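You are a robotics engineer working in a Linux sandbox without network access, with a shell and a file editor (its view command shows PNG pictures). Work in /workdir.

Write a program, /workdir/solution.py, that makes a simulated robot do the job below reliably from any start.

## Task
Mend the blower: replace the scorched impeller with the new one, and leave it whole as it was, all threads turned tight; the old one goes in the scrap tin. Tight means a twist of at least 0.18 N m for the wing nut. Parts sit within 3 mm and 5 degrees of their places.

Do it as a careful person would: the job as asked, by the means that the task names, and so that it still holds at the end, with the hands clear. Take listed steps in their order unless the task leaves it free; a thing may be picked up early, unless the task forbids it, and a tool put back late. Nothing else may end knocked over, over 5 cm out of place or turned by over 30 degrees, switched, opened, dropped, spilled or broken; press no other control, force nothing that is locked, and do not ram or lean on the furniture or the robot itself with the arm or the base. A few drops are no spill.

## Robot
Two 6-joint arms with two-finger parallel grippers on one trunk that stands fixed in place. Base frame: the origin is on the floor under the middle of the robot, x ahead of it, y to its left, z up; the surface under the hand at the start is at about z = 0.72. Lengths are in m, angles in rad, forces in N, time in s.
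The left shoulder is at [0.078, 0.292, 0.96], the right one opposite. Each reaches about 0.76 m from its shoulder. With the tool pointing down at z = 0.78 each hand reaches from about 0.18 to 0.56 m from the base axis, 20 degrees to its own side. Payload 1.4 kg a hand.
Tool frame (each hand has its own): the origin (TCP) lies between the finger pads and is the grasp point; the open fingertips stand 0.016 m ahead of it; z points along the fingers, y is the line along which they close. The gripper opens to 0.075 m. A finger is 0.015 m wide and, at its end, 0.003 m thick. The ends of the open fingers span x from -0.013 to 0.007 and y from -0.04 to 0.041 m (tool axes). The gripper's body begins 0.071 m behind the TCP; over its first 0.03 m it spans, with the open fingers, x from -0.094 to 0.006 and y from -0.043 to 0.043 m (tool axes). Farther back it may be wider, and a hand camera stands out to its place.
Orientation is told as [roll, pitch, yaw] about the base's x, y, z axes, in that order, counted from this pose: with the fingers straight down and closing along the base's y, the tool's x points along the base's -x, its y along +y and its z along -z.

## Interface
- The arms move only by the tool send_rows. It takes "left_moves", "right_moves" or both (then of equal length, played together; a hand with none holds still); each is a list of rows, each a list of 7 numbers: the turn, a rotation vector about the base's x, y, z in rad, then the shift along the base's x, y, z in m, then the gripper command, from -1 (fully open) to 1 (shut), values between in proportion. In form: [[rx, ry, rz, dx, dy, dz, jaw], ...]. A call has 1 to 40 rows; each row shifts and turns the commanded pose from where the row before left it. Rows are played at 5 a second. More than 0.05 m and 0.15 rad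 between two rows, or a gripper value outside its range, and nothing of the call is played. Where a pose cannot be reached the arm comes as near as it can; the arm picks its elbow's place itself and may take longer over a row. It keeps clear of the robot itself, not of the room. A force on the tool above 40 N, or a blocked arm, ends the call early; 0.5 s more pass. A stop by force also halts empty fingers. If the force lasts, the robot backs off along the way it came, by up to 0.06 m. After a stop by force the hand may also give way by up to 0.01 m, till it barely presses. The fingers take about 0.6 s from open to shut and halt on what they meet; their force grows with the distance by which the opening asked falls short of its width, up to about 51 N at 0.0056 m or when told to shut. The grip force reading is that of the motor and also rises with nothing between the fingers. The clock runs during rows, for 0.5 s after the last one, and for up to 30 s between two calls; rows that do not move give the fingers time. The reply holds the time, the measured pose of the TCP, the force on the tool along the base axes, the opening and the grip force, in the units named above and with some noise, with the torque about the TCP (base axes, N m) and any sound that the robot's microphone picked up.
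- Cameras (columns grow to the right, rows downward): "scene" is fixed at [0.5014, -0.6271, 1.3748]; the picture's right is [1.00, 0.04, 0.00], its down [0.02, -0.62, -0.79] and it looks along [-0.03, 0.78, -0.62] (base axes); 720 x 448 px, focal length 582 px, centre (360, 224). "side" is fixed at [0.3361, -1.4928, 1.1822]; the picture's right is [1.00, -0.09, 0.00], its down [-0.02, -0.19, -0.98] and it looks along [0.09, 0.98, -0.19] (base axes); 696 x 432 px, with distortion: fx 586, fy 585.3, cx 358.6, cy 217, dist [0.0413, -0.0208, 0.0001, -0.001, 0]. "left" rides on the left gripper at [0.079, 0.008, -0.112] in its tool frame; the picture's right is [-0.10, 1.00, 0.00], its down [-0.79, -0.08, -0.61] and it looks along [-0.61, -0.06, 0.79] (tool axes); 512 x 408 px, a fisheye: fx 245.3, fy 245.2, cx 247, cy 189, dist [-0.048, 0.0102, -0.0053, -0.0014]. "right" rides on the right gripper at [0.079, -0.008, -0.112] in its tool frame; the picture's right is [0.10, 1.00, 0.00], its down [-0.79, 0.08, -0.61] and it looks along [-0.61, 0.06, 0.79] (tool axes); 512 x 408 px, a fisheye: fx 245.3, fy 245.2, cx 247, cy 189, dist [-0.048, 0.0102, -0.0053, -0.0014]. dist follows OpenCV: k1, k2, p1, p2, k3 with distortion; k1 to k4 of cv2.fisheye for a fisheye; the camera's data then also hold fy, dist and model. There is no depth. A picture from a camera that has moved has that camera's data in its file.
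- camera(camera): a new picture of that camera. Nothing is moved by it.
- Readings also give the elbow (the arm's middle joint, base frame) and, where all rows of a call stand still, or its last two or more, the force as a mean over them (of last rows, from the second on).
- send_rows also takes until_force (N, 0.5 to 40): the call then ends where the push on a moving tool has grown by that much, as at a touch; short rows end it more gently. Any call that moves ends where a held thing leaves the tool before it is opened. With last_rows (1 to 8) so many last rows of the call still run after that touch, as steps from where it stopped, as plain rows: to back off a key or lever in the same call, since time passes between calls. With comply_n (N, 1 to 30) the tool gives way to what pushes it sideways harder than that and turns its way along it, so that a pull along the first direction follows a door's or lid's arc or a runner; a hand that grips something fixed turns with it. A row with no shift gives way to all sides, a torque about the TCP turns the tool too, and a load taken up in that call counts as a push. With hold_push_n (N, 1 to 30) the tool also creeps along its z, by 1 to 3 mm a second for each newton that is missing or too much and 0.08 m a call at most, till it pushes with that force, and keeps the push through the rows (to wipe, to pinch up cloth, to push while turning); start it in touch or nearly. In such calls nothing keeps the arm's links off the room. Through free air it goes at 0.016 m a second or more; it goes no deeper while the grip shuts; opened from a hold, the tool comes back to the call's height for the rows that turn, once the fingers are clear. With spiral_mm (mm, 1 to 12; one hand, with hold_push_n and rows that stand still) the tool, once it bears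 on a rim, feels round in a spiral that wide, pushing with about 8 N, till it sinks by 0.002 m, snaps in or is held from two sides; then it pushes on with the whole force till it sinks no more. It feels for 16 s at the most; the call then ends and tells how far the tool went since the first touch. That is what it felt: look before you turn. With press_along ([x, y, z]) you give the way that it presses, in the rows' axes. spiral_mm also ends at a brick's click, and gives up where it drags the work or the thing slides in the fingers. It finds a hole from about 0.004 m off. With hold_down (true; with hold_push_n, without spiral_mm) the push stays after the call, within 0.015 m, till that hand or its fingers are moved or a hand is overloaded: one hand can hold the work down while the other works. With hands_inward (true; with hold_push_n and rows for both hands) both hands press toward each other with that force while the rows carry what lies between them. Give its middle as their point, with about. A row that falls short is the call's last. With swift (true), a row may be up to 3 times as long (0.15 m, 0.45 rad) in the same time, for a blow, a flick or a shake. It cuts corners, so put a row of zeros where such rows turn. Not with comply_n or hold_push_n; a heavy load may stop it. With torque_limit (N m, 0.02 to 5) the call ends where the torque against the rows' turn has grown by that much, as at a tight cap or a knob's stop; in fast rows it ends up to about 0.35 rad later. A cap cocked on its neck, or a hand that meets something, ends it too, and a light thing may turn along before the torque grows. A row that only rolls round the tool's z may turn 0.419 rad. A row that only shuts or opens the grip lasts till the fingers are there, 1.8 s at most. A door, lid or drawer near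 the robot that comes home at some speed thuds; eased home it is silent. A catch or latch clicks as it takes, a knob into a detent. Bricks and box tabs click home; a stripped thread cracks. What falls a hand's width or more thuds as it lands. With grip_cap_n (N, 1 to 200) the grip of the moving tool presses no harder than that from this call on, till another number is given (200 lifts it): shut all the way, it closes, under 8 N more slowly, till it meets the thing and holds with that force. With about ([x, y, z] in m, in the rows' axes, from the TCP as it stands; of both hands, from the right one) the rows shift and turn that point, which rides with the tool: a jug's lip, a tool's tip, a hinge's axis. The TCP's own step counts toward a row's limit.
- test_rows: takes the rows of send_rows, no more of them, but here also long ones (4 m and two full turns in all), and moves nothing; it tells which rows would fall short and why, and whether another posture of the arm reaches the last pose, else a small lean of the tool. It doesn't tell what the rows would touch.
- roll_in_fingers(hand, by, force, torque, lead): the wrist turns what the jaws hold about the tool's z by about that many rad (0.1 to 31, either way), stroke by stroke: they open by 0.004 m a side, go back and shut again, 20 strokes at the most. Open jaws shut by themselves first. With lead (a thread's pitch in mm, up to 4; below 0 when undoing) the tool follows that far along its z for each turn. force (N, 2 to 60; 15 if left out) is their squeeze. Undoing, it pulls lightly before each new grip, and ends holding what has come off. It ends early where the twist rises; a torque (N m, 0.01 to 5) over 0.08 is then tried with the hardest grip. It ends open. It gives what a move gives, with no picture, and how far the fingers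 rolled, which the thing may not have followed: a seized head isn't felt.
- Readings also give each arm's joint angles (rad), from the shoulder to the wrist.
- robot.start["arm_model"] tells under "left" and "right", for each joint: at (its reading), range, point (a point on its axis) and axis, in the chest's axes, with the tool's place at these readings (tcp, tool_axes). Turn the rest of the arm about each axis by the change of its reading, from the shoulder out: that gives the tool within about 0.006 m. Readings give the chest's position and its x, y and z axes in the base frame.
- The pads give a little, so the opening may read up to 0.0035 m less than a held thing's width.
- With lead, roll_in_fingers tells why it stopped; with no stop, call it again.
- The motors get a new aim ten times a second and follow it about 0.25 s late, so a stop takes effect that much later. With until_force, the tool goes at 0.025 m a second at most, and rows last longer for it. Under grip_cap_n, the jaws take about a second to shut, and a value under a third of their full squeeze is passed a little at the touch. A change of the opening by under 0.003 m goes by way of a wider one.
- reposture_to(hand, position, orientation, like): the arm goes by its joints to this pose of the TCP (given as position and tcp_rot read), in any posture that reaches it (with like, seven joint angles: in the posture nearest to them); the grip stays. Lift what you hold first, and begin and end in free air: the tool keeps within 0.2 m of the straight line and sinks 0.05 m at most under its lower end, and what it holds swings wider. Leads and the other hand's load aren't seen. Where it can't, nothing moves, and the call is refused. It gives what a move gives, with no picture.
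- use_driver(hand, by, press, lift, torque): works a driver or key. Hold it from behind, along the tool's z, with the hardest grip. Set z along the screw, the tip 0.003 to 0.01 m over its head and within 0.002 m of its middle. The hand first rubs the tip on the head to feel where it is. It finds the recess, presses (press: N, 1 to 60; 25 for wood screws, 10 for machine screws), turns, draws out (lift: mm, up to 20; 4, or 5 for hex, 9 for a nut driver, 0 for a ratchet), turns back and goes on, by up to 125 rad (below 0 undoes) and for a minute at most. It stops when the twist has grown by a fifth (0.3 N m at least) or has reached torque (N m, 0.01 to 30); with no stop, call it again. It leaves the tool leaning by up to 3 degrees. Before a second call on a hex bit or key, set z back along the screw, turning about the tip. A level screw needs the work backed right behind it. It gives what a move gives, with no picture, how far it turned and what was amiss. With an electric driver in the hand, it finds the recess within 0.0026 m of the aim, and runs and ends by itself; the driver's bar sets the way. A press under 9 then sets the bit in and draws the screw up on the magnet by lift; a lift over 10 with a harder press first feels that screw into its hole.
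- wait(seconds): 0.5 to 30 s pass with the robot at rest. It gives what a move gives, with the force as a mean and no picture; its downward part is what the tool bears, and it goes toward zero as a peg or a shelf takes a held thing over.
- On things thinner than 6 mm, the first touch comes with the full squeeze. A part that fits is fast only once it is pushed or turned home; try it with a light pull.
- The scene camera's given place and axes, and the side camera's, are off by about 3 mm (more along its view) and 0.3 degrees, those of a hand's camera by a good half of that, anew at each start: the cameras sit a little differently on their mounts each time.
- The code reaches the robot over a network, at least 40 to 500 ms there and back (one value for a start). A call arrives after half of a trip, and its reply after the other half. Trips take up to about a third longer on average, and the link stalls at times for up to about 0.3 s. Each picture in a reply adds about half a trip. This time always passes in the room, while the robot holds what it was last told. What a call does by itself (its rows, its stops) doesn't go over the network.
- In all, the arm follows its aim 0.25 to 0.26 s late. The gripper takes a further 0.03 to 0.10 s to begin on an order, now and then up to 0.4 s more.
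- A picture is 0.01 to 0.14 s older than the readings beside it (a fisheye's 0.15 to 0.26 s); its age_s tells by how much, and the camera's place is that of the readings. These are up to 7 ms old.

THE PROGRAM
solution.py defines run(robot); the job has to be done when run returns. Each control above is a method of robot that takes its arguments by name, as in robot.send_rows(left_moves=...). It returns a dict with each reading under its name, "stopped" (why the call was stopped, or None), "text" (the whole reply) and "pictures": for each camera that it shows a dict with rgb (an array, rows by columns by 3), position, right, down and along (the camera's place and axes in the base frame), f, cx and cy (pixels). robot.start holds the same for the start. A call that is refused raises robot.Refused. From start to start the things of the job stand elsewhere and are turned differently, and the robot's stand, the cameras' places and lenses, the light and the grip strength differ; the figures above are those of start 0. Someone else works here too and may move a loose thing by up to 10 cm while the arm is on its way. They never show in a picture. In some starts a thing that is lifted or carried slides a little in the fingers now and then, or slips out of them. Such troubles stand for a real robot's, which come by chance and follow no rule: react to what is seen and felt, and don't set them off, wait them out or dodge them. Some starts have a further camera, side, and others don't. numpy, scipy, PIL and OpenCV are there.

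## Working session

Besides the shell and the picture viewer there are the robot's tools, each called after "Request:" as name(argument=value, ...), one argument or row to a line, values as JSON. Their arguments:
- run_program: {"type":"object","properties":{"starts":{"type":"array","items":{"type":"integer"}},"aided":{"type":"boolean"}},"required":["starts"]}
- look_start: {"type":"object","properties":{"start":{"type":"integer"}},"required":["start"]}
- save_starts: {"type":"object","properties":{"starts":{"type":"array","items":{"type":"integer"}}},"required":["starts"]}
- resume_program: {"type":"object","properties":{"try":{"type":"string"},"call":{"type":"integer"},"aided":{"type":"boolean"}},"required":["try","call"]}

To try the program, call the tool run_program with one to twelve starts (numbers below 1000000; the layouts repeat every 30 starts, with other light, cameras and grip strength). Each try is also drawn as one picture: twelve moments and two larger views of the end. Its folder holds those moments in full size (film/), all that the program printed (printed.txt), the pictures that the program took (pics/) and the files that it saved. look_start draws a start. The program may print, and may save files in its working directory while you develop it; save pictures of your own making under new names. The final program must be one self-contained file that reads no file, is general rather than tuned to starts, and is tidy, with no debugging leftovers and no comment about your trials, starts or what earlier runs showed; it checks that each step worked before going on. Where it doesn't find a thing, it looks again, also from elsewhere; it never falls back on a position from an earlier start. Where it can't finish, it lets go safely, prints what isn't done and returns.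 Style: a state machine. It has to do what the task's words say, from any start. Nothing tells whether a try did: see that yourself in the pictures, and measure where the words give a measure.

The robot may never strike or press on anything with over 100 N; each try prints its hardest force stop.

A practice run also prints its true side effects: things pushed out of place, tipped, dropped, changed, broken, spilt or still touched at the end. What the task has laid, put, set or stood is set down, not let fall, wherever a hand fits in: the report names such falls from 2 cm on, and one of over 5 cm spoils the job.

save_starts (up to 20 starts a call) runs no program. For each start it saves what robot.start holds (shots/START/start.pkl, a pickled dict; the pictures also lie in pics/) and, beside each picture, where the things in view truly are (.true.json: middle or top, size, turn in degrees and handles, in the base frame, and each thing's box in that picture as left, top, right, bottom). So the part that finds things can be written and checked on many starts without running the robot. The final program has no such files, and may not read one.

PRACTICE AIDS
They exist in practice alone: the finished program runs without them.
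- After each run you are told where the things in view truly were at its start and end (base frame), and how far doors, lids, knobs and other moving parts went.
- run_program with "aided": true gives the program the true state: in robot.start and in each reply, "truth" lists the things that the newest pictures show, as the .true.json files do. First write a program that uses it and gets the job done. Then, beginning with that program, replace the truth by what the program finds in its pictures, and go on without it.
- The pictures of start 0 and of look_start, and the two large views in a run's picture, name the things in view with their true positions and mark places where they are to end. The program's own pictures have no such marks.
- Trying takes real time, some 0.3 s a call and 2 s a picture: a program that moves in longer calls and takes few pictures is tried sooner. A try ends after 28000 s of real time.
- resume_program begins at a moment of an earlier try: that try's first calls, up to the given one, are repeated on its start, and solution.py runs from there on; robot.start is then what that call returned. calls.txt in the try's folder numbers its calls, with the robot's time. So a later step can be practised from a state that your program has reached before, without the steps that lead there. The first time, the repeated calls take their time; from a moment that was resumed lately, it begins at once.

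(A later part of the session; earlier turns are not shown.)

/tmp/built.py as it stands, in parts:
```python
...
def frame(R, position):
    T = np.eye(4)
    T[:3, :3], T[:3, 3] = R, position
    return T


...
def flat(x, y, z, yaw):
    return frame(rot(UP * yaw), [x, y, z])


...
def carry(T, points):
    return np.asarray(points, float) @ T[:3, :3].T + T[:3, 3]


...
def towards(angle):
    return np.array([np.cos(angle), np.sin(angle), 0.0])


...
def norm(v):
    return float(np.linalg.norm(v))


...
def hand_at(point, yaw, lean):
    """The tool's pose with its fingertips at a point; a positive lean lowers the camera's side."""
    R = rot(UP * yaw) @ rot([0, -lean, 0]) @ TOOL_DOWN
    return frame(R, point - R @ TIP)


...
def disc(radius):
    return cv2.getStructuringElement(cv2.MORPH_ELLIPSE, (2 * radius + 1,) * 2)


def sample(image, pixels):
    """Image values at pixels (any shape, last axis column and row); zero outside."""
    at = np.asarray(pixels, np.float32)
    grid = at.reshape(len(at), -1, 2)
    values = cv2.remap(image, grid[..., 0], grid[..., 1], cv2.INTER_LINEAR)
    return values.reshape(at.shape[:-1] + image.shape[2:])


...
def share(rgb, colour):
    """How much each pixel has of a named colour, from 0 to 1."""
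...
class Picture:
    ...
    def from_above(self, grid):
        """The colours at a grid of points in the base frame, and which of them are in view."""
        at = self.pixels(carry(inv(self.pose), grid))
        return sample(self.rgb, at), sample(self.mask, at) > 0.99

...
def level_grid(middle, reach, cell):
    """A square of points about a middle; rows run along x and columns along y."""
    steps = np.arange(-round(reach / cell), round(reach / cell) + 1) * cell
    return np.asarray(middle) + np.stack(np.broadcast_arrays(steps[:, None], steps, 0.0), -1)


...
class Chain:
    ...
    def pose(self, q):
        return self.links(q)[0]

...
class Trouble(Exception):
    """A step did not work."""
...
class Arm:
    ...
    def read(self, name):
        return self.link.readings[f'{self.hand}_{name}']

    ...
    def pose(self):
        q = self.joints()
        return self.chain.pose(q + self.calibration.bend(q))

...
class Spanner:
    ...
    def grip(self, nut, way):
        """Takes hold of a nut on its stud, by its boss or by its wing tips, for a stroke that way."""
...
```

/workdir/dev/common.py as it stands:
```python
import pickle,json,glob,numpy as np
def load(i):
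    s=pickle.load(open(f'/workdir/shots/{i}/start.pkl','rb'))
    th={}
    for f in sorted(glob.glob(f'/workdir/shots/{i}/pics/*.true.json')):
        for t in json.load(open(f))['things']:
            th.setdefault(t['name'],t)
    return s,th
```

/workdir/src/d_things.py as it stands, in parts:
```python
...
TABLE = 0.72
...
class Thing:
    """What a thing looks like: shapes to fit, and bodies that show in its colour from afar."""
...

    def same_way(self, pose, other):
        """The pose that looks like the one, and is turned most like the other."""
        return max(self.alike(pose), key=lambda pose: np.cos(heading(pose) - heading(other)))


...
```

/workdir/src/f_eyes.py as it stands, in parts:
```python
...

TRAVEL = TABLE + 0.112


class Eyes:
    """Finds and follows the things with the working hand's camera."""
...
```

View /tmp/m.png

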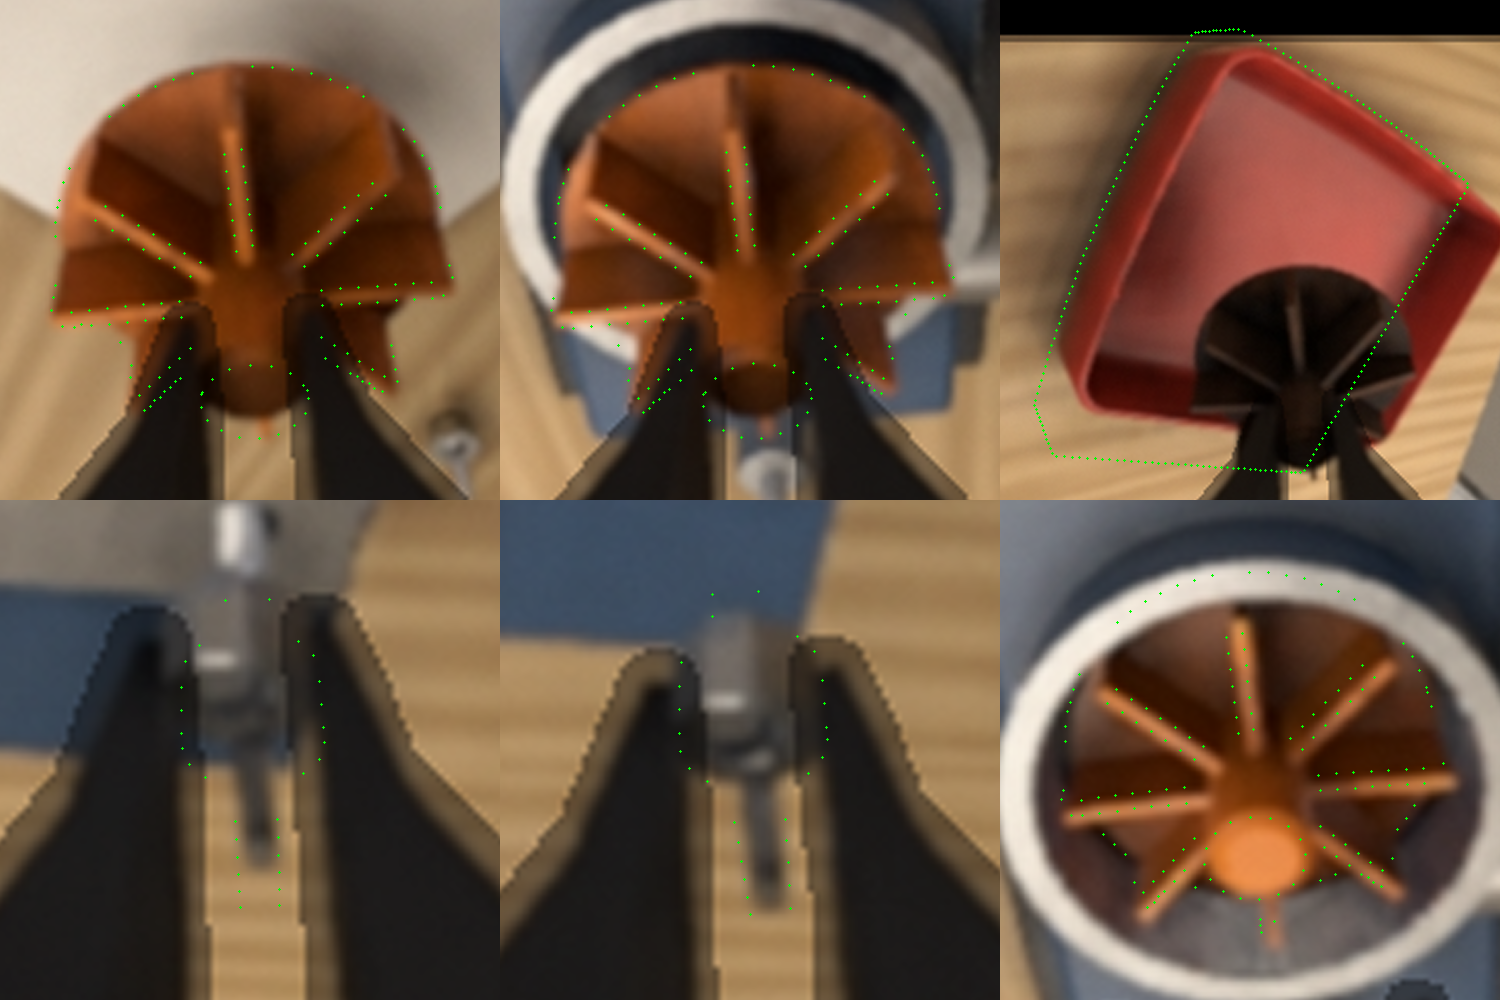

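```bash
cd /workdir; cat dev/t6.py; cat > src/e_table.py <<'E'


# ---------------------------------------------------------------- room on the table

TRAVEL = TABLE + 0.112
HAND = np.array([[x, side * y, z] for side in (-1, 1) for x, y, z in (
    (0, 30, 16), (-53, 40, -50), (-94, 0, -71), (-94, 43, -71), (-94, 43, -110), (-45, 43, -90), (100, 25, -100))]) / 1000


def copies(points, places, yaws):
    """Points turned by each of the yaws and moved to each of the places."""
    (x, y, z), cos, sin = points.T, np.cos(yaws)[:, None], np.sin(yaws)[:, None]
    return np.stack([cos * x - sin * y, sin * x + cos * y, z + 0 * cos], -1) + places[:, None]


class Table:
    """A map of the bare table top, with the leaflet that stands on it."""

    CELL = 0.005

    def __init__(self, pictures, blower):
        self.places, self.blower = level_grid([0.42, 0.25, TABLE], 0.6, self.CELL), blower
        bare = np.zeros(self.places.shape[:2], np.uint8)
        for picture in pictures:
            rgb, seen = picture.from_above(self.places)
            bare |= seen & (share(rgb, 'wood') > 0.5)
        bare = cv2.morphologyEx(bare, cv2.MORPH_OPEN, disc(1))
        _, patches, sizes, _ = cv2.connectedComponentsWithStats(bare)
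        if len(sizes) < 2:
            raise Trouble('there is no bare table in sight')
        bare = np.uint8(patches == 1 + sizes[1:, cv2.CC_STAT_AREA].argmax())
        top = cv2.fillConvexPoly(0 * bare, cv2.convexHull(cv2.findNonZero(bare)), 1)
        self.room, self.inland = (cv2.distanceTransform(free, cv2.DIST_L2, 5) * self.CELL for free in (bare, top))
        self.leaflet = Thing('leaflet', [Box(-0.15, 0.15, 0.21, 0.04, 'light')], 'grey', 2 * np.pi)
        self.leaflet.pose = self.leaflet_foot(np.float32(bare)) @ frame(rot([-0.47, 0, 0]), [0, 0.007, 0.113])

    def leaflet_foot(self, bare):
        """The pose of the leaflet's foot: a covered oblong with bare table before it and at its ends."""
        found = []
        for yaw in np.radians(np.arange(0, 360, 3)):
            x, y, _ = (level_grid([0, 0, 0], 0.27, self.CELL) @ rot(UP * yaw)).transpose(2, 0, 1)
            inside = (abs(x) < 0.205) & (abs(y) < 0.092)
            front, ends = (abs(x) < 0.205) & (abs(y + 0.11) < 0.01), (abs(abs(x) - 0.225) < 0.01) & (abs(y) < 0.092)
            kernel = np.float32(front / front.sum() + ends / ends.sum() - 4 * inside / inside.sum())
            scores = cv2.filter2D(bare, -1, kernel, borderType=cv2.BORDER_CONSTANT)
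            scores *= (self.places - self.blower.pose[:3, 3]) @ towards(yaw + np.pi / 2) > 0.15
            found.append((scores.max(), flat(*self.places.reshape(-1, 3)[scores.argmax()], yaw)))
        return max(found, key=lambda match: match[0])[1]

    def least(self, distances, places):
        """The least of a map's values over each row of places."""
        return sample(distances, (places - self.places[0, 0])[..., 1::-1] / self.CELL).min(-1)

    def hand_room(self, hands):
        """How well each row of points on a hand keeps clear of the leaflet and the blower."""
        leaflet, blower = (thing.distance(thing.pose, hands).min(-1) for thing in (self.leaflet, self.blower))
        return np.minimum(leaflet, 0.06) + np.minimum(blower, 0.03) + 2 * np.minimum(leaflet - 0.025, 0)

    def headroom(self, places):
        """How far a hand that travels over these places stays from the leaflet, measured from its axis."""
        return self.leaflet.distance(self.leaflet.pose, places * [1, 1, 0] + TRAVEL * UP)

    def spot_for(self, part, base, taken):
        """The best pose to set a part down in, clear of the (thing, pose) pairs that are taken."""
        places = self.places[::2, ::2][self.room[::2, ::2] > 0.01]
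        places = places[(abs(np.linalg.norm((places - base)[:, :2], axis=1) - 0.36) < 0.13) & (places[:, 0] > 0.22)]
        if not len(places):
            raise Trouble('there is no bare table in reach')
        rolls = np.tile([0, -0.4, 0.4, -0.8, 0.8, -1.2, 1.2], len(places))
        places = np.repeat(places, 7, 0)
        yaws = np.arctan2(places[:, 1] - base[1], places[:, 0] - base[0]) + rolls
        outline = np.array(list(product(np.linspace(-1, 1, 9), np.linspace(-1, 1, 5), [0]))) * np.maximum(part.half, 0.02)
        covered = copies(outline, places, yaws - part.grip.turn)
        room = np.min([self.least(self.room, covered)]
                      + [thing.distance(pose, covered).min(1) for thing, pose in taken], 0)
        hands = copies(carry(hand_at(part.grip.height * UP, 0, 0.2), HAND), places, yaws)
        offsets = places - self.blower.pose[:3, 3]
        way = places[:, None] - np.linspace(0, 0.7, 6)[:, None] * offsets[:, None]
        score = (3 * np.minimum(room, 0.03) + 2 * self.hand_room(hands) + np.minimum(self.headroom(way).min(1), 0.14)
                 + 0.3 * np.minimum(self.least(self.inland, covered), 0.08)
                 - 0.04 * np.linalg.norm(offsets, axis=1) - 0.006 * abs(rolls))
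        best = np.argmax(score - (room < 0.006))
        if room[best] < 0.006:
            raise Trouble(f'there is no room for the {part.name}')
        return flat(*places[best], yaws[best] - part.grip.turn)
E
python - <<'E'
p='/workdir/src/d_things.py';s=open(p).read()
s=s.replace('''    def same_way(self''','''    def distance(self, pose, points):
        """How far points are from the box that holds the thing in this pose."""
        return np.linalg.norm(np.maximum(abs(carry(inv(pose), points)) - self.half, 0), axis=-1)

    def same_way(self''')
open(p,'w').write(s)
p='/workdir/src/f_eyes.py';s=open(p).read()
s=s.replace('''TRAVEL = TABLE + 0.112


''','')
open(p,'w').write(s)
E
python - <<'E'
import pickle
L=pickle.load(open('/workdir/runs/017_start3/log.pkl','rb'));print(type(L),len(L));print([k for k in (L[1] if isinstance(L,list) else L)][:30])
E
```

```text
# replay of run 017 surveys: table maps and spots
from ov import *
from common import load
ims=[]
for i in range(12):
    start,log=pickle.load(open(f'/workdir/runs/017_start{i}/log.pkl','rb'));s,th=load(i)
    class Rb: pass
    Rb.start=start;link=Link(Rb);a=Arm(link,'left');e=Eyes(a);c=a.calibration;it=iter(log)
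    def pic(h): r=next(it);q=a.posture(Picture(r['pictures']['left']).pose@inv(c.mount));a.joints=lambda:q;link.readings={'left_width':.075};return Picture(r['pictures']['left'],link.gains)
    link.picture=pic;e.sweep=lambda:[e.look() for _ in range(5)]
    cs=e.candidates(e.sweep(),e.blower,.62);c.place_blower(flat(*cs[0][:2,3],TABLE,heading(cs[0])),.015,.1);ok=[int(e.see_blower(reach=60)) for _ in range(6)]
    t0=time.time()
    try: e.survey()
    except Trouble as x: print(x)
    B=tpose(th['blue fan cover']);B[2,3]=TABLE
    if np.cos(heading(B)-heading(c.blower))<0:B=B@flat(0,0,0,np.pi)
    X=c.blower@inv(B)
    print(i,len(cs),ok,*[(mm((t.pose-X@tpose(th[n]))[:3,3]),round(np.degrees(slant(t.pose)))) for t,n in((e.tin,'scrap tin'),(e.new,'impeller')) if t.pose is not None],round(time.time()-t0,1))
    t=e.table;im=np.dstack([(t.room>0)*120+60,(t.air>0)*100+(t.room>0)*60+40,(t.air>0)*60]).astype(np.uint8);im=cv2.resize(im,None,fx=2,fy=2,interpolation=0)
    def draw(T,hx,hy,col):
        z=(plan_view(carry(T,[[hx,hy,0],[hx,-hy,0],[-hx,-hy,0],[-hx,hy,0]]))-t.places[0,0])/t.CELL*2;cv2.polylines(im,[np.int32(np.c_[z.imag,z.real])],True,col)
    for p in e.parts:
        if p.spot is not None: draw(p.spot,*p.half[:2],(0,0,255))
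    draw(c.blower,.105,.062,(0,0,0));draw(shift(*a.base),.01,.01,(255,255,255))
    if 'leaflet' in th: draw(X@tpose(th['leaflet']),.21,.096,(255,0,0))
    ims.append(im[::-1,::-1][:400,:400].copy())
sheet(ims,4,'/tmp/a.png')
<class 'tuple'> 2
[{'stopped': None, 'text': 'time_s: 0.0\nleft_position: [0.3193, 0.2301, 0.9953]\nleft_tcp_rot: [-0.007, 0.0, 0.0]\nleft_contact_force: [0.1, -0.1, 0.5]\nleft_moment: [0.03, 0.0, -0.03]\nleft_width: 0.0751\nleft_grip_force: 0.1\nleft_joint angles: [0.223, 0.148, 0.0, 1.604, 1.388, 1.564, 0.222]\nleft_elbow: [0.1201, 0.2898, 1.2238]\nright_position: [0.2712, -0.0145, 0.9571]\nright_tcp_rot: [0.009, 0.003, 0.004]\nright_contact_force: [-0.2, 0.2, -0.3]\nright_moment: [0.0, 0.0, 0.02]\nright_width: 0.0751\nright_grip_force: 0.1\nright_joint angles: [0.838, 0.429, 0.0, 1.393, 1.314, 1.562, 0.834]\nright_elbow: [0.1479, -0.202, 1.1979]\nchest position: [-0.0, -0.0001, 0.96]\nchest axes: [[1.0, -0.0002, 0.0], [0.0002, 1.0, 0.0], [0.0, 0.0, 1.0]]', 'time_s': 0.0, 'left_position': [0.3193, 0.2301, 0.9953], 'left_tcp_rot': [-0.007, 0.0, 0.0], 'left_contact_force': [0.1, -0.1, 0.5], 'left_moment': [0.03, 0.0, -0.03], 'left_width': 0.0751, 'left_grip_force': 0.1, 'left_joint angles': [0.223, 0.148, 0.0, 1.604, 1.388, 1.564, 0.222], 'left_elbow': [0.1201, 0.2898, 1.2238], 'right_position': [0.2712, -0.0145, 0.9571], 'right_tcp_rot': [0.009, 0.003, 0.004], 'right_contact_force': [-0.2, 0.2, -0.3], 'right_moment': [0.0, 0.0, 0.02], 'right_width': 0.0751, 'right_grip_force': 0.1, 'right_joint angles': [0.838, 0.429, 0.0, 1.393, 1.314, 1.562, 0.834], 'right_elbow': [0.1479, -0.202, 1.1979], 'chest position': [-0.0, -0.0001, 0.96], 'chest axes': [[1.0, -0.0002, 0.0], [0.0002, 1.0, 0.0], [0.0, 0.0, 1.0]], 'truth': [{'name': 'blower body', 'centre':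 [0.482, 0.189, 0.762], 'size': [0.21, 0.162, 0.084], 'yaw': -14.0, 'tilt': 0, 'foot_top_z': [0.72, 0.804]}, {'name': 'blue fan cover', 'centre': [0.478, 0.171, 0.799], 'size': [0.17, 0.088, 0.018], 'yaw': -14.0, 'tilt': 0, 'foot_top_z': [0.79, 0.808]}, {'name': 'finger guard', 'centre': [0.478, 0.171, 0.804], 'size': [0.168, 0.058, 0.021], 'yaw': -14.0, 'tilt': 0, 'foot_top_z': [0.794, 0.815]}, {'name': 'impeller', 'centre': [0.35, 0.483, 0.747], 'size': [0.064, 0.064, 0.039], 'yaw': 0.0, 'tilt': 0, 'foot_top_z': [0.728, 0.767]}, {'name': 'wing nut', 'centre': [0.408, 0.188, 0.805], 'size': [0.034, 0.014, 0.018], 'yaw': -14.0, 'tilt': 0, 'foot_top_z': [0.796, 0.814]}, {'name': 'wing nut', 'centre': [0.548, 0.154, 0.805], 'size': [0.034, 0.014, 0.018], 'yaw': -14.0, 'tilt': 0, 'foot_top_z': [0.796, 0.814]}, {'name': 'scorched impeller', 'centre': [0.478, 0.171, 0.787], 'size': [0.064, 0.064, 0.039], 'yaw': -14.0, 'tilt': 0, 'foot_top_z': [0.767, 0.806]}, {'name': 'scrap tin', 'top': [0.74, 0.047, 0.724], 'size': [0.144, 0.114], 'yaw': -34.0}, {'name': 'spares board', 'centre': [0.338, 0.405, 0.724], 'size': [0.16, 0.12, 0.008], 'yaw': -62.0, 'tilt': 0, 'foot_top_z': [0.72, 0.728]}, {'name': 'leaflet', 'centre': [0.648, 0.454, 0.853], 'size': [0.42, 0.193, 0.265], 'yaw': -48.0, 'tilt': 0, 'foot_top_z': [0.72, 0.985]}], 'pictures': {'scene': {'position': array([ 0.7503, -0.5317,  1.3903]), 'right': array([0.92  , 0.3919, 0.    ]), 'down': array([ 0.2466, -0.5789, -0.7772]), 'along': array([-0.3046,  0.715 , -0.6293]), 'f': 553.3, 'cx': 360.0, 'cy': 224.0, 'age_s': 0.085, 'rgb': array([[[186, 178, 161],
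        [186, 179, 162],
        [188, 180, 163],
        ...,
        [150, 143, 125],
        [151, 143, 127],
        [151, 142, 126]],

       [[186, 177, 162],
        [185, 177, 161],
        [187, 178, 162],
        ...,
        [151, 144, 127],
        [150, 143, 126],
        [149, 142, 125]],

       [[186, 177, 162],
        [185, 176, 161],
        [187, 177, 162],
        ...,
        [151, 144, 126],
        [151, 144, 126],
        [150, 143, 126]],

       ...,

       [[196, 189, 172],
        [196, 189, 172],
        [194, 187, 170],
        ...,
        [ 65,  60,  51],
        [ 62,  57,  48],
        [ 66,  61,  53]],

       [[195, 189, 171],
        [195, 188, 171],
        [195, 188, 170],
        ...,
        [ 60,  54,  45],
        [ 61,  56,  47],
        [ 63,  58,  49]],

       [[197, 191, 172],
        [196, 189, 171],
        [196, 187, 170],
        ...,
        [ 61,  56,  47],
        [ 61,  56,  47],
        [ 64,  59,  49]]], shape=(448, 720, 3), dtype=uint8)}, 'right': {'position': array([ 0.1931, -0.0236,  1.0695]), 'right': array([-0.1009,  0.9949,  0.0102]), 'down': array([0.7897, 0.0738, 0.6091]), 'along': array([ 0.6052,  0.0694, -0.7931]), 'f': 245.3, 'cx': 247.0, 'cy': 189.0, 'fy': 245.2, 'dist': array([-0.048 ,  0.0102, -0.0053, -0.0014]), 'model': 'fisheye', 'age_s': 0.19, 'rgb': array([[[1, 1, 1],
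        [1, 0, 0],
        [0, 0, 0],
        ...,
        [0, 0, 0],
        [1, 0, 0],
        [0, 0, 0]],

       [[1, 0, 0],
        [1, 0, 0],
        [0, 0, 0],
        ...,
        [0, 0, 0],
        [1, 0, 1],
        [0, 1, 0]],

       [[2, 1, 1],
        [0, 0, 0],
        [0, 0, 0],
        ...,
        [0, 0, 0],
        [1, 0, 1],
        [0, 1, 1]],

       ...,

       [[1, 1, 0],
        [0, 0, 0],
        [1, 1, 1],
        ...,
        [1, 1, 1],
        [0, 0, 0],
        [0, 0, 0]],

       [[0, 1, 0],
        [1, 1, 0],
        [2, 2, 1],
        ...,
        [0, 1, 0],
        [0, 1, 0],
        [1, 1, 1]],

       [[0, 1, 0],
        [0, 1, 0],
        [0, 0, 0],
        ...,
        [0, 0, 0],
        [0, 1, 0],
        [0, 1, 0]]], shape=(408, 512, 3), dtype=uint8)}, 'left': {'position': array([0.2409, 0.2393, 1.1073]), 'right': array([ 0.098 ,  0.9951, -0.0065]), 'down': array([ 0.7876, -0.0737,  0.6117]), 'along': array([ 0.6082, -0.0651, -0.7911]), 'f': 245.3, 'cx': 247.0, 'cy': 189.0, 'fy': 245.2, 'dist': array([-0.048 ,  0.0102, -0.0053, -0.0014]), 'model': 'fisheye', 'age_s': 0.159, 'rgb': array([[[1, 2, 0],
        [0, 1, 0],
        [0, 0, 1],
        ...,
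        [0, 0, 0],
        [0, 0, 0],
        [1, 0, 1]],

       [[1, 1, 0],
        [1, 1, 0],
        [0, 0, 0],
        ...,
        [0, 0, 1],
        [1, 1, 1],
        [1, 0, 1]],

       [[1, 1, 0],
        [0, 0, 0],
        [0, 0, 0],
        ...,
        [0, 0, 0],
        [0, 0, 0],
        [0, 0, 0]],

       ...,

       [[0, 1, 0],
        [0, 0, 0],
        [0, 0, 0],
        ...,
        [0, 1, 0],
        [0, 0, 0],
        [1, 0, 0]],

       [[0, 0, 0],
        [0, 0, 0],
        [0, 0, 0],
        ...,
        [1, 1, 0],
        [0, 0, 0],
        [0, 0, 0]],

       [[0, 0, 1],
        [0, 0, 0],
        [0, 0, 0],
        ...,
        [1, 2, 1],
        [1, 1, 0],
        [1, 0, 0]]], shape=(408, 512, 3), dtype=uint8)}, 'side': {'position': array([-0.2366,  0.6594,  1.1164]), 'right': array([-0.5597, -0.8287,  0.    ]), 'down': array([-0.2781,  0.1878, -0.942 ]), 'along': array([ 0.7806, -0.5273, -0.3356]), 'f': 586.0, 'cx': 358.6, 'cy': 217.0, 'fy': 585.3, 'dist': array([ 0.0413, -0.0208,  0.0001, -0.001 ,  0.    ]), 'model': 'radial', 'age_s': 0.102, 'rgb': array([[[134, 126, 113],
        [135, 127, 113],
        [135, 127, 113],
        ...,
        [151, 142, 127],
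        [150, 141, 127],
        [148, 139, 126]],

       [[134, 126, 113],
        [134, 126, 112],
        [134, 126, 112],
        ...,
        [150, 141, 125],
        [149, 140, 125],
        [150, 140, 127]],

       [[133, 125, 111],
        [134, 126, 112],
        [135, 126, 113],
        ...,
        [149, 139, 124],
        [149, 140, 125],
        [148, 139, 124]],

       ...,

       [[160, 132,  92],
        [161, 134,  94],
        [162, 137,  96],
        ...,
        [ 50,  49,  51],
        [ 50,  49,  52],
        [ 50,  49,  53]],

       [[161, 134,  95],
        [164, 137,  98],
        [164, 138,  98],
        ...,
        [ 49,  48,  51],
        [ 50,  49,  53],
        [ 50,  49,  53]],

       [[165, 139, 100],
        [164, 138,  99],
        [162, 135,  97],
        ...,
        [ 50,  49,  52],
        [ 49,  48,  52],
        [ 50,  48,  52]]], shape=(432, 696, 3), dtype=uint8)}}, 'arm_model': {'left': {'at': [0.2227, 0.14888, 0.0, 1.60466, 1.38701, 1.56399, 0.22235], 'range': [[-2.58309, 3.01942], [-1.53589, 2.05949], [0.0, 0.0], [0.03491, 3.05433], [-1.53589, 1.53589], [0.03491, 3.10669], [-2.05949, 2.05949]], 'point': [[0.06, 0.3, -0.0409], [0.0795, 0.2956, 0.0], [0.0795, 0.2956, 0.0], [0.1177, 0.2869, 0.2611], [0.3633, 0.2313, 0.2756], [0.4019, 0.2226, 0.2016], [0.3634, 0.231, 0.1663]], 'axis': [[0.0, 0.0, -1.0], [0.2209, 0.9753, 0.0], [0.0, 0.0, 0.0], [0.2209, 0.9753, 0.0], [0.2209, 0.9753, 0.0], [0.9753, -0.2209, 0.0011], [0.0005, 0.0069, 1.0]], 'slides': [False, False, False, False, False, False, False], 'tcp': [0.3193, 0.2302, 0.0353], 'tool_axes': [[-1.0, 0.0005, 0.0005], [0.0005, 1.0, -0.0069], [-0.0005, -0.0069, -1.0]]}, 'right': {'at': [0.83758, 0.429, 0.0, 1.3933, 1.31476, 1.56155, 0.83409], 'range': [[-2.58309, 3.01942], [-1.53589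, 2.05949], [0.0, 0.0], [0.03491, 3.05433], [-1.53589, 1.53589], [0.03491, 3.10669], [-2.05949, 2.05949]], 'point': [[0.06, -0.3, -0.0409], [0.0734, -0.2851, 0.0], [0.0734, -0.2851, 0.0], [0.1469, -0.2035, 0.2401], [0.3157, -0.0161, 0.2372], [0.3423, 0.0135, 0.1634], [0.3158, -0.0155, 0.1279]], 'axis': [[0.0, 0.0, 1.0], [-0.743, 0.6692, 0.0], [0.0, 0.0, 0.0], [-0.743, 0.6692, 0.0], [-0.743, 0.6692, 0.0], [-0.6692, -0.743, -0.0044], [-0.004, 0.0095, -0.9999]], 'slides': [False, False, False, False, False, False, False], 'tcp': [0.2712, -0.0144, -0.0029], 'tool_axes': [[-1.0, -0.0036, 0.004], [-0.0035, 1.0, 0.0095], [-0.004, 0.0095, -0.9999]]}}}, [{'stopped': None, 'text': 'taken', 'taken': '', 'truth': [{'name': 'blower body', 'centre': [0.482, 0.189, 0.762], 'size': [0.21, 0.162, 0.084], 'yaw': -14.0, 'tilt': 0, 'foot_top_z': [0.72, 0.804]}, {'name': 'blue fan cover', 'centre': [0.478, 0.171, 0.799], 'size': [0.17, 0.088, 0.018], 'yaw': -14.0, 'tilt': 0, 'foot_top_z': [0.79, 0.808]}, {'name': 'finger guard', 'centre': [0.478, 0.171, 0.804], 'size': [0.168, 0.058, 0.021], 'yaw': -14.0, 'tilt': 0, 'foot_top_z': [0.794, 0.815]}, {'name': 'impeller', 'centre': [0.35, 0.483, 0.747], 'size': [0.064, 0.064, 0.039], 'yaw': 0.0, 'tilt': 0, 'foot_top_z': [0.728, 0.767]}, {'name': 'wing nut', 'centre': [0.408, 0.188, 0.805], 'size': [0.034, 0.014, 0.018], 'yaw': -14.0, 'tilt': 0, 'foot_top_z': [0.796, 0.814]}, {'name': 'wing nut', 'centre': [0.548, 0.154, 0.805], 'size': [0.034, 0.014, 0.018], 'yaw': -14.0, 'tilt': 0, 'foot_top_z': [0.796, 0.814]}, {'name': 'scorched impeller', 'centre': [0.478, 0.171, 0.787], 'size': [0.064, 0.064, 0.039], 'yaw': -14.0, 'tilt': 0, 'foot_top_z': [0.767, 0.806]}, {'name': 'scrap tin', 'top': [0.74, 0.047, 0.724], 'size': [0.144, 0.114], 'yaw': -34.0},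 {'name': 'spares board', 'centre': [0.338, 0.405, 0.724], 'size': [0.16, 0.12, 0.008], 'yaw': -62.0, 'tilt': 0, 'foot_top_z': [0.72, 0.728]}], 'pictures': {'left': {'position': array([0.1526, 0.2033, 1.0847]), 'right': array([0.8218, 0.569 , 0.0311]), 'down': array([ 0.2826, -0.4544,  0.8448]), 'along': array([ 0.4948, -0.6854, -0.5342]), 'f': 245.3, 'cx': 247.0, 'cy': 189.0, 'fy': 245.2, 'dist': array([-0.048 ,  0.0102, -0.0053, -0.0014]), 'model': 'fisheye', 'age_s': 0.156, 'rgb': array([[[0, 0, 0],
        [0, 2, 2],
        [0, 0, 1],
        ...,
        [0, 0, 0],
        [0, 1, 1],
        [0, 0, 1]],

       [[0, 0, 0],
        [0, 0, 0],
        [1, 1, 1],
        ...,
        [0, 0, 0],
        [0, 0, 0],
        [0, 1, 2]],

       [[0, 0, 0],
        [1, 1, 1],
        [0, 0, 1],
        ...,
        [0, 0, 0],
        [0, 0, 0],
        [0, 0, 0]],

       ...,

       [[0, 2, 0],
        [0, 0, 0],
        [1, 0, 0],
        ...,
        [1, 0, 1],
        [1, 0, 0],
        [0, 0, 0]],

       [[0, 0, 0],
        [0, 0, 0],
        [1, 0, 0],
        ...,
        [0, 0, 0],
        [1, 0, 0],
        [1, 1, 1]],

       [[0, 1, 0],
        [1, 1, 1],
        [1, 0, 0],
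        ...,
        [0, 0, 0],
        [0, 0, 0],
        [0, 0, 0]]], shape=(408, 512, 3), dtype=uint8)}}}, {'stopped': None, 'text': 'taken', 'taken': '', 'truth': [{'name': 'blower body', 'centre': [0.482, 0.189, 0.762], 'size': [0.21, 0.162, 0.084], 'yaw': -14.0, 'tilt': 0, 'foot_top_z': [0.72, 0.804]}, {'name': 'blue fan cover', 'centre': [0.478, 0.171, 0.799], 'size': [0.17, 0.088, 0.018], 'yaw': -14.0, 'tilt': 0, 'foot_top_z': [0.79, 0.808]}, {'name': 'finger guard', 'centre': [0.478, 0.171, 0.804], 'size': [0.168, 0.058, 0.021], 'yaw': -14.0, 'tilt': 0, 'foot_top_z': [0.794, 0.815]}, {'name': 'impeller', 'centre': [0.35, 0.483, 0.747], 'size': [0.064, 0.064, 0.039], 'yaw': 0.0, 'tilt': 0, 'foot_top_z': [0.728, 0.767]}, {'name': 'wing nut', 'centre': [0.408, 0.188, 0.805], 'size': [0.034, 0.014, 0.018], 'yaw': -14.0, 'tilt': 0, 'foot_top_z': [0.796, 0.814]}, {'name': 'wing nut', 'centre': [0.548, 0.154, 0.805], 'size': [0.034, 0.014, 0.018], 'yaw': -14.0, 'tilt': 0, 'foot_top_z': [0.796, 0.814]}, {'name': 'scorched impeller', 'centre': [0.478, 0.171, 0.787], 'size': [0.064, 0.064, 0.039], 'yaw': -14.0, 'tilt': 0, 'foot_top_z': [0.767, 0.806]}, {'name': 'scrap tin', 'top': [0.74, 0.047, 0.724], 'size': [0.144, 0.114], 'yaw': -34.0}, {'name': 'spares board', 'centre': [0.338, 0.405, 0.724], 'size': [0.16, 0.12, 0.008], 'yaw': -62.0, 'tilt': 0, 'foot_top_z': [0.72, 0.728]}], 'pictures': {'left': {'position': array([0.1911, 0.2621, 1.0836]), 'right': array([0.4203, 0.9066, 0.0392]), 'down': array([ 0.4775, -0.2577,  0.84  ]), 'along': array([ 0.7716, -0.3344, -0.5412]), 'f': 245.3, 'cx': 247.0, 'cy': 189.0, 'fy': 245.2, 'dist': array([-0.048 ,  0.0102, -0.0053, -0.0014]), 'model': 'fisheye', 'age_s': 0.18, 'rgb': array([[[1, 2, 0],
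< truncated lines 270-701 >
...0.014, 0.018], 'yaw': -14.0, 'tilt': 0, 'foot_top_z': [0.796, 0.814]}, {'name': 'wing nut', 'centre': [0.548, 0.154, 0.805], 'size': [0.034, 0.014, 0.018], 'yaw': -14.0, 'tilt': 0, 'foot_top_z': [0.796, 0.814]}, {'name': 'scorched impeller', 'centre': [0.478, 0.171, 0.787], 'size': [0.064, 0.064, 0.039], 'yaw': -14.0, 'tilt': 0, 'foot_top_z': [0.767, 0.806]}, {'name': 'scrap tin', 'top': [0.74, 0.047, 0.724], 'size': [0.144, 0.114], 'yaw': -34.0}, {'name': 'spares board', 'centre': [0.338, 0.405, 0.724], 'size': [0.16, 0.12, 0.008], 'yaw': -62.0, 'tilt': 0, 'foot_top_z': [0.72, 0.728]}, {'name': 'scrap tin', 'centre': [0.74, 0.047, 0.737], 'size': [0.15, 0.12, 0.035], 'yaw': -34.0, 'tilt': 0, 'foot_top_z': [0.72, 0.755]}, {'name': 'leaflet', 'centre': [0.648, 0.454, 0.853], 'size': [0.42, 0.193, 0.265], 'yaw': -48.0, 'tilt': 0, 'foot_top_z': [0.72, 0.985]}], 'pictures': {'left': {'position': array([0.4089, 0.1993, 0.9715]), 'right': array([ 0.3808,  0.9246, -0.0034]), 'down': array([ 0.7392, -0.3023,  0.6018]), 'along': array([ 0.5554, -0.2317, -0.7986]), 'f': 245.3, 'cx': 247.0, 'cy': 189.0, 'fy': 245.2, 'dist': array([-0.048 ,  0.0102, -0.0053, -0.0014]), 'model': 'fisheye', 'age_s': 0.175, 'rgb': array([[[0, 0, 0],
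        [0, 0, 0],
        [0, 0, 0],
        ...,
        [1, 1, 0],
        [0, 0, 0],
        [1, 1, 2]],

       [[0, 0, 0],
        [0, 0, 0],
        [0, 1, 0],
        ...,
        [0, 0, 0],
        [0, 0, 0],
        [1, 0, 1]],

       [[0, 0, 0],
        [0, 0, 0],
        [0, 0, 0],
        ...,
        [0, 0, 0],
        [0, 0, 0],
        [0, 0, 0]],

       ...,

       [[0, 0, 0],
        [1, 1, 1],
        [0, 0, 0],
        ...,
        [1, 2, 1],
        [0, 0, 1],
        [1, 1, 2]],

       [[0, 0, 0],
        [1, 0, 1],
        [1, 1, 2],
        ...,
        [0, 2, 1],
        [0, 0, 0],
        [0, 0, 0]],

       [[1, 0, 1],
        [0, 0, 0],
        [0, 0, 0],
        ...,
        [0, 0, 0],
        [0, 0, 0],
        [0, 0, 0]]], shape=(408, 512, 3), dtype=uint8)}}}, {'stopped': None, 'text': 'taken', 'taken': '', 'truth': [{'name': 'blower body', 'centre': [0.482, 0.189, 0.762], 'size': [0.21, 0.162, 0.084], 'yaw': -14.0, 'tilt': 0, 'foot_top_z': [0.72, 0.804]}, {'name': 'blue fan cover', 'centre': [0.478, 0.171, 0.799], 'size': [0.17, 0.088, 0.018], 'yaw': -14.0, 'tilt': 0, 'foot_top_z': [0.79, 0.808]}, {'name': 'finger guard', 'centre': [0.478, 0.171, 0.804], 'size': [0.168, 0.058, 0.021], 'yaw': -14.0, 'tilt': 0, 'foot_top_z': [0.794, 0.815]}, {'name': 'impeller', 'centre': [0.35, 0.483, 0.747], 'size': [0.064, 0.064, 0.039], 'yaw': 0.0, 'tilt': 0, 'foot_top_z': [0.728, 0.767]}, {'name': 'wing nut', 'centre': [0.408, 0.188, 0.805], 'size': [0.034, 0.014, 0.018], 'yaw': -14.0, 'tilt': 0, 'foot_top_z': [0.796, 0.814]}, {'name': 'wing nut', 'centre': [0.548, 0.154, 0.805], 'size': [0.034, 0.014, 0.018], 'yaw': -14.0, 'tilt': 0, 'foot_top_z': [0.796, 0.814]}, {'name': 'scorched impeller', 'centre': [0.478, 0.171, 0.787], 'size': [0.064, 0.064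, 0.039], 'yaw': -14.0, 'tilt': 0, 'foot_top_z': [0.767, 0.806]}, {'name': 'scrap tin', 'top': [0.74, 0.047, 0.724], 'size': [0.144, 0.114], 'yaw': -34.0}, {'name': 'spares board', 'centre': [0.338, 0.405, 0.724], 'size': [0.16, 0.12, 0.008], 'yaw': -62.0, 'tilt': 0, 'foot_top_z': [0.72, 0.728]}], 'pictures': {'left': {'position': array([0.151 , 0.2039, 1.0821]), 'right': array([0.8206, 0.571 , 0.0246]), 'down': array([ 0.2961, -0.4617,  0.8361]), 'along': array([ 0.4888, -0.6788, -0.5479]), 'f': 245.3, 'cx': 247.0, 'cy': 189.0, 'fy': 245.2, 'dist': array([-0.048 ,  0.0102, -0.0053, -0.0014]), 'model': 'fisheye', 'age_s': 0.154, 'rgb': array([[[0, 0, 0],
        [0, 0, 0],
        [0, 0, 0],
        ...,
        [0, 0, 0],
        [0, 0, 1],
        [0, 1, 2]],

       [[1, 1, 0],
        [0, 0, 0],
        [0, 0, 0],
        ...,
        [1, 2, 1],
        [0, 0, 0],
        [0, 0, 0]],

       [[0, 0, 0],
        [0, 0, 0],
        [0, 0, 0],
        ...,
        [0, 0, 0],
        [0, 1, 0],
        [0, 0, 0]],

       ...,

       [[1, 0, 1],
        [0, 0, 0],
        [1, 0, 1],
        ...,
        [0, 0, 1],
        [0, 0, 0],
        [0, 0, 1]],

       [[0, 0, 0],
        [0, 0, 0],
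        [0, 0, 1],
        ...,
        [0, 0, 0],
        [1, 0, 1],
        [0, 0, 1]],

       [[0, 2, 0],
        [0, 1, 0],
        [0, 0, 0],
        ...,
        [0, 0, 0],
        [1, 0, 0],
        [0, 0, 0]]], shape=(408, 512, 3), dtype=uint8)}}}, {'stopped': None, 'text': 'taken', 'taken': '', 'truth': [{'name': 'blower body', 'centre': [0.482, 0.189, 0.762], 'size': [0.21, 0.162, 0.084], 'yaw': -14.0, 'tilt': 0, 'foot_top_z': [0.72, 0.804]}, {'name': 'blue fan cover', 'centre': [0.478, 0.171, 0.799], 'size': [0.17, 0.088, 0.018], 'yaw': -14.0, 'tilt': 0, 'foot_top_z': [0.79, 0.808]}, {'name': 'finger guard', 'centre': [0.478, 0.171, 0.804], 'size': [0.168, 0.058, 0.021], 'yaw': -14.0, 'tilt': 0, 'foot_top_z': [0.794, 0.815]}, {'name': 'impeller', 'centre': [0.35, 0.483, 0.747], 'size': [0.064, 0.064, 0.039], 'yaw': 0.0, 'tilt': 0, 'foot_top_z': [0.728, 0.767]}, {'name': 'wing nut', 'centre': [0.408, 0.188, 0.805], 'size': [0.034, 0.014, 0.018], 'yaw': -14.0, 'tilt': 0, 'foot_top_z': [0.796, 0.814]}, {'name': 'wing nut', 'centre': [0.548, 0.154, 0.805], 'size': [0.034, 0.014, 0.018], 'yaw': -14.0, 'tilt': 0, 'foot_top_z': [0.796, 0.814]}, {'name': 'scorched impeller', 'centre': [0.478, 0.171, 0.787], 'size': [0.064, 0.064, 0.039], 'yaw': -14.0, 'tilt': 0, 'foot_top_z': [0.767, 0.806]}, {'name': 'scrap tin', 'top': [0.74, 0.047, 0.724], 'size': [0.144, 0.114], 'yaw': -34.0}, {'name': 'spares board', 'centre': [0.338, 0.405, 0.724], 'size': [0.16, 0.12, 0.008], 'yaw': -62.0, 'tilt': 0, 'foot_top_z': [0.72, 0.728]}], 'pictures': {'left': {'position': array([0.1899, 0.2617, 1.0818]), 'right': array([0.4232, 0.9056, 0.0265]), 'down': array([ 0.4941, -0.2553,  0.8311]), 'along': array([ 0.7595, -0.3387, -0.5555]), 'f': 245.3, 'cx': 247.0, 'cy': 189.0, 'fy': 245.2, 'dist':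 array([-0.048 ,  0.0102, -0.0053, -0.0014]), 'model': 'fisheye', 'age_s': 0.169, 'rgb': array([[[0, 0, 0],
        [0, 0, 0],
        [0, 0, 0],
        ...,
        [0, 0, 0],
        [0, 0, 0],
        [1, 0, 0]],

       [[0, 0, 0],
        [0, 0, 0],
        [0, 0, 0],
        ...,
        [0, 0, 0],
        [0, 0, 0],
        [1, 0, 0]],

       [[0, 0, 0],
        [0, 0, 0],
        [0, 0, 0],
        ...,
        [0, 0, 0],
        [0, 0, 1],
        [1, 0, 0]],

       ...,

       [[0, 0, 0],
        [0, 0, 1],
        [0, 0, 0],
        ...,
        [0, 0, 0],
        [1, 0, 0],
        [1, 0, 0]],

       [[0, 0, 0],
        [0, 0, 1],
        [0, 0, 0],
        ...,
        [0, 0, 0],
        [1, 0, 0],
        [0, 0, 0]],

       [[0, 1, 0],
        [0, 0, 0],
        [1, 0, 1],
        ...,
        [0, 0, 0],
        [1, 0, 0],
        [0, 0, 0]]], shape=(408, 512, 3), dtype=uint8)}}}, {'stopped': None, 'text': 'taken', 'taken': '', 'truth': [{'name': 'blower body', 'centre': [0.482, 0.189, 0.762], 'size': [0.21, 0.162, 0.084], 'yaw': -14.0, 'tilt': 0, 'foot_top_z': [0.72, 0.804]}, {'name': 'blue fan cover', 'centre': [0.478, 0.171, 0.799], 'size': [0.17, 0.088, 0.018], 'yaw': -14.0, 'tilt': 0, 'foot_top_z': [0.79, 0.808]}, {'name': 'finger guard', 'centre': [0.478, 0.171, 0.804], 'size': [0.168, 0.058, 0.021], 'yaw': -14.0, 'tilt': 0, 'foot_top_z': [0.794, 0.815]}, {'name': 'impeller', 'centre': [0.35, 0.483, 0.747], 'size': [0.064, 0.064, 0.039], 'yaw': 0.0, 'tilt': 0, 'foot_top_z': [0.728, 0.767]}, {'name': 'wing nut', 'centre': [0.408, 0.188, 0.805], 'size': [0.034, 0.014, 0.018], 'yaw': -14.0, 'tilt': 0, 'foot_top_z': [0.796, 0.814]}, {'name': 'wing nut', 'centre': [0.548, 0.154, 0.805], 'size': [0.034, 0.014, 0.018], 'yaw': -14.0, 'tilt': 0, 'foot_top_z':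 [0.796, 0.814]}, {'name': 'scorched impeller', 'centre': [0.478, 0.171, 0.787], 'size': [0.064, 0.064, 0.039], 'yaw': -14.0, 'tilt': 0, 'foot_top_z': [0.767, 0.806]}, {'name': 'scrap tin', 'top': [0.74, 0.047, 0.724], 'size': [0.144, 0.114], 'yaw': -34.0}, {'name': 'spares board', 'centre': [0.338, 0.405, 0.724], 'size': [0.16, 0.12, 0.008], 'yaw': -62.0, 'tilt': 0, 'foot_top_z': [0.72, 0.728]}, {'name': 'leaflet', 'centre': [0.648, 0.454, 0.853], 'size': [0.42, 0.193, 0.265], 'yaw': -48.0, 'tilt': 0, 'foot_top_z': [0.72, 0.985]}], 'pictures': {'left': {'position': array([0.1908, 0.3321, 1.0804]), 'right': array([-0.0854,  0.9961,  0.0216]), 'down': array([0.5522, 0.0293, 0.8332]), 'along': array([ 0.8293,  0.0831, -0.5526]), 'f': 245.3, 'cx': 247.0, 'cy': 189.0, 'fy': 245.2, 'dist': array([-0.048 ,  0.0102, -0.0053, -0.0014]), 'model': 'fisheye', 'age_s': 0.159, 'rgb': array([[[0, 0, 0],
        [0, 0, 0],
        [0, 1, 0],
        ...,
        [0, 0, 0],
        [0, 0, 1],
        [0, 1, 0]],

       [[0, 0, 0],
        [0, 0, 0],
        [0, 1, 1],
        ...,
        [0, 0, 0],
        [0, 0, 0],
        [0, 0, 0]],

       [[0, 0, 0],
        [0, 0, 0],
        [0, 1, 0],
        ...,
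        [0, 0, 0],
        [1, 1, 1],
        [0, 0, 0]],

       ...,

       [[0, 0, 0],
        [1, 1, 0],
        [1, 1, 1],
        ...,
        [0, 0, 0],
        [0, 0, 0],
        [0, 0, 0]],

       [[0, 1, 0],
        [0, 0, 0],
        [0, 0, 0],
        ...,
        [1, 0, 0],
        [0, 0, 0],
        [1, 0, 0]],

       [[0, 0, 0],
        [0, 1, 1],
        [0, 0, 0],
        ...,
        [1, 0, 0],
        [1, 0, 0],
        [2, 1, 1]]], shape=(408, 512, 3), dtype=uint8)}}}, {'stopped': None, 'text': 'taken', 'taken': '', 'truth': [{'name': 'blower body', 'centre': [0.482, 0.189, 0.762], 'size': [0.21, 0.162, 0.084], 'yaw': -14.0, 'tilt': 0, 'foot_top_z': [0.72, 0.804]}, {'name': 'blue fan cover', 'centre': [0.478, 0.171, 0.799], 'size': [0.17, 0.088, 0.018], 'yaw': -14.0, 'tilt': 0, 'foot_top_z': [0.79, 0.808]}, {'name': 'finger guard', 'centre': [0.478, 0.171, 0.804], 'size': [0.168, 0.058, 0.021], 'yaw': -14.0, 'tilt': 0, 'foot_top_z': [0.794, 0.815]}, {'name': 'impeller', 'centre': [0.35, 0.483, 0.747], 'size': [0.064, 0.064, 0.039], 'yaw': 0.0, 'tilt': 0, 'foot_top_z': [0.728, 0.767]}, {'name': 'wing nut', 'centre': [0.408, 0.188, 0.805], 'size': [0.034, 0.014, 0.018], 'yaw': -14.0, 'tilt': 0, 'foot_top_z': [0.796, 0.814]}, {'name': 'wing nut', 'centre': [0.548, 0.154, 0.805], 'size': [0.034, 0.014, 0.018], 'yaw': -14.0, 'tilt': 0, 'foot_top_z': [0.796, 0.814]}, {'name': 'scorched impeller', 'centre': [0.478, 0.171, 0.787], 'size': [0.064, 0.064, 0.039], 'yaw': -14.0, 'tilt': 0, 'foot_top_z': [0.767, 0.806]}, {'name': 'scrap tin', 'top': [0.74, 0.047, 0.724], 'size': [0.144, 0.114], 'yaw': -34.0}, {'name': 'spares board', 'centre': [0.338, 0.405, 0.724], 'size': [0.16, 0.12, 0.008], 'yaw': -62.0, 'tilt': 0, 'foot_top_z': [0.72, 0.728]}, {'name': 'leaflet',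 'centre': [0.648, 0.454, 0.853], 'size': [0.42, 0.193, 0.265], 'yaw': -48.0, 'tilt': 0, 'foot_top_z': [0.72, 0.985]}], 'pictures': {'left': {'position': array([0.1574, 0.3918, 1.082 ]), 'right': array([-0.571 ,  0.8203,  0.0321]), 'down': array([0.4658, 0.2915, 0.8355]), 'along': array([ 0.676 ,  0.492 , -0.5485]), 'f': 245.3, 'cx': 247.0, 'cy': 189.0, 'fy': 245.2, 'dist': array([-0.048 ,  0.0102, -0.0053, -0.0014]), 'model': 'fisheye', 'age_s': 0.16, 'rgb': array([[[0, 2, 1],
        [0, 0, 0],
        [0, 0, 0],
        ...,
        [0, 0, 0],
        [0, 0, 1],
        [0, 1, 1]],

       [[0, 0, 0],
        [0, 0, 0],
        [0, 0, 0],
        ...,
        [0, 0, 0],
        [0, 0, 1],
        [0, 2, 2]],

       [[0, 0, 0],
        [1, 0, 0],
        [0, 0, 0],
        ...,
        [0, 0, 0],
        [1, 1, 2],
        [0, 1, 2]],

       ...,

       [[0, 0, 0],
        [0, 0, 0],
        [0, 0, 0],
        ...,
        [1, 1, 1],
        [1, 2, 2],
        [1, 1, 1]],

       [[0, 0, 0],
        [1, 0, 1],
        [0, 0, 0],
        ...,
        [0, 0, 1],
        [0, 0, 0],
        [0, 1, 0]],

       [[0, 0, 0],
        [0, 0, 0],
        [0, 0, 0],
        ...,
        [0, 0, 1],
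        [0, 0, 1],
        [1, 1, 1]]], shape=(408, 512, 3), dtype=uint8)}}}, {'stopped': None, 'text': 'taken', 'taken': '', 'truth': [{'name': 'blower body', 'centre': [0.482, 0.189, 0.762], 'size': [0.21, 0.162, 0.084], 'yaw': -14.0, 'tilt': 0, 'foot_top_z': [0.72, 0.804]}, {'name': 'blue fan cover', 'centre': [0.478, 0.171, 0.799], 'size': [0.17, 0.088, 0.018], 'yaw': -14.0, 'tilt': 0, 'foot_top_z': [0.79, 0.808]}, {'name': 'finger guard', 'centre': [0.478, 0.171, 0.804], 'size': [0.168, 0.058, 0.021], 'yaw': -14.0, 'tilt': 0, 'foot_top_z': [0.794, 0.815]}, {'name': 'impeller', 'centre': [0.35, 0.483, 0.747], 'size': [0.064, 0.064, 0.039], 'yaw': 0.0, 'tilt': 0, 'foot_top_z': [0.728, 0.767]}, {'name': 'wing nut', 'centre': [0.408, 0.188, 0.805], 'size': [0.034, 0.014, 0.018], 'yaw': -14.0, 'tilt': 0, 'foot_top_z': [0.796, 0.814]}, {'name': 'wing nut', 'centre': [0.548, 0.154, 0.805], 'size': [0.034, 0.014, 0.018], 'yaw': -14.0, 'tilt': 0, 'foot_top_z': [0.796, 0.814]}, {'name': 'scorched impeller', 'centre': [0.478, 0.171, 0.787], 'size': [0.064, 0.064, 0.039], 'yaw': -14.0, 'tilt': 0, 'foot_top_z': [0.767, 0.806]}, {'name': 'scrap tin', 'top': [0.74, 0.047, 0.724], 'size': [0.144, 0.114], 'yaw': -34.0}, {'name': 'spares board', 'centre': [0.338, 0.405, 0.724], 'size': [0.16, 0.12, 0.008], 'yaw': -62.0, 'tilt': 0, 'foot_top_z': [0.72, 0.728]}], 'pictures': {'left': {'position': array([0.1105, 0.4259, 1.0825]), 'right': array([-0.865 ,  0.5013,  0.0231]), 'down': array([0.2912, 0.4641, 0.8366]), 'along': array([ 0.4087,  0.7303, -0.5474]), 'f': 245.3, 'cx': 247.0, 'cy': 189.0, 'fy': 245.2, 'dist': array([-0.048 ,  0.0102, -0.0053, -0.0014]), 'model': 'fisheye', 'age_s': 0.151, 'rgb': array([[[0, 0, 0],
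        [0, 0, 0],
        [0, 0, 0],
        ...,
        [0, 0, 0],
        [0, 0, 0],
        [1, 2, 0]],

       [[0, 0, 0],
        [0, 0, 0],
        [0, 0, 0],
        ...,
        [0, 0, 0],
        [1, 1, 1],
        [0, 1, 0]],

       [[0, 1, 1],
        [0, 0, 0],
        [1, 0, 1],
        ...,
        [1, 1, 1],
        [0, 0, 0],
        [0, 0, 0]],

       ...,

       [[1, 0, 1],
        [2, 1, 2],
        [0, 0, 0],
        ...,
        [1, 0, 0],
        [0, 0, 0],
        [0, 1, 1]],

       [[1, 1, 1],
        [0, 0, 1],
        [0, 0, 1],
        ...,
        [1, 0, 1],
        [0, 0, 0],
        [0, 0, 1]],

       [[0, 0, 1],
        [0, 0, 0],
        [0, 0, 1],
        ...,
        [1, 0, 1],
        [1, 0, 1],
        [1, 0, 1]]], shape=(408, 512, 3), dtype=uint8)}}}]]
```

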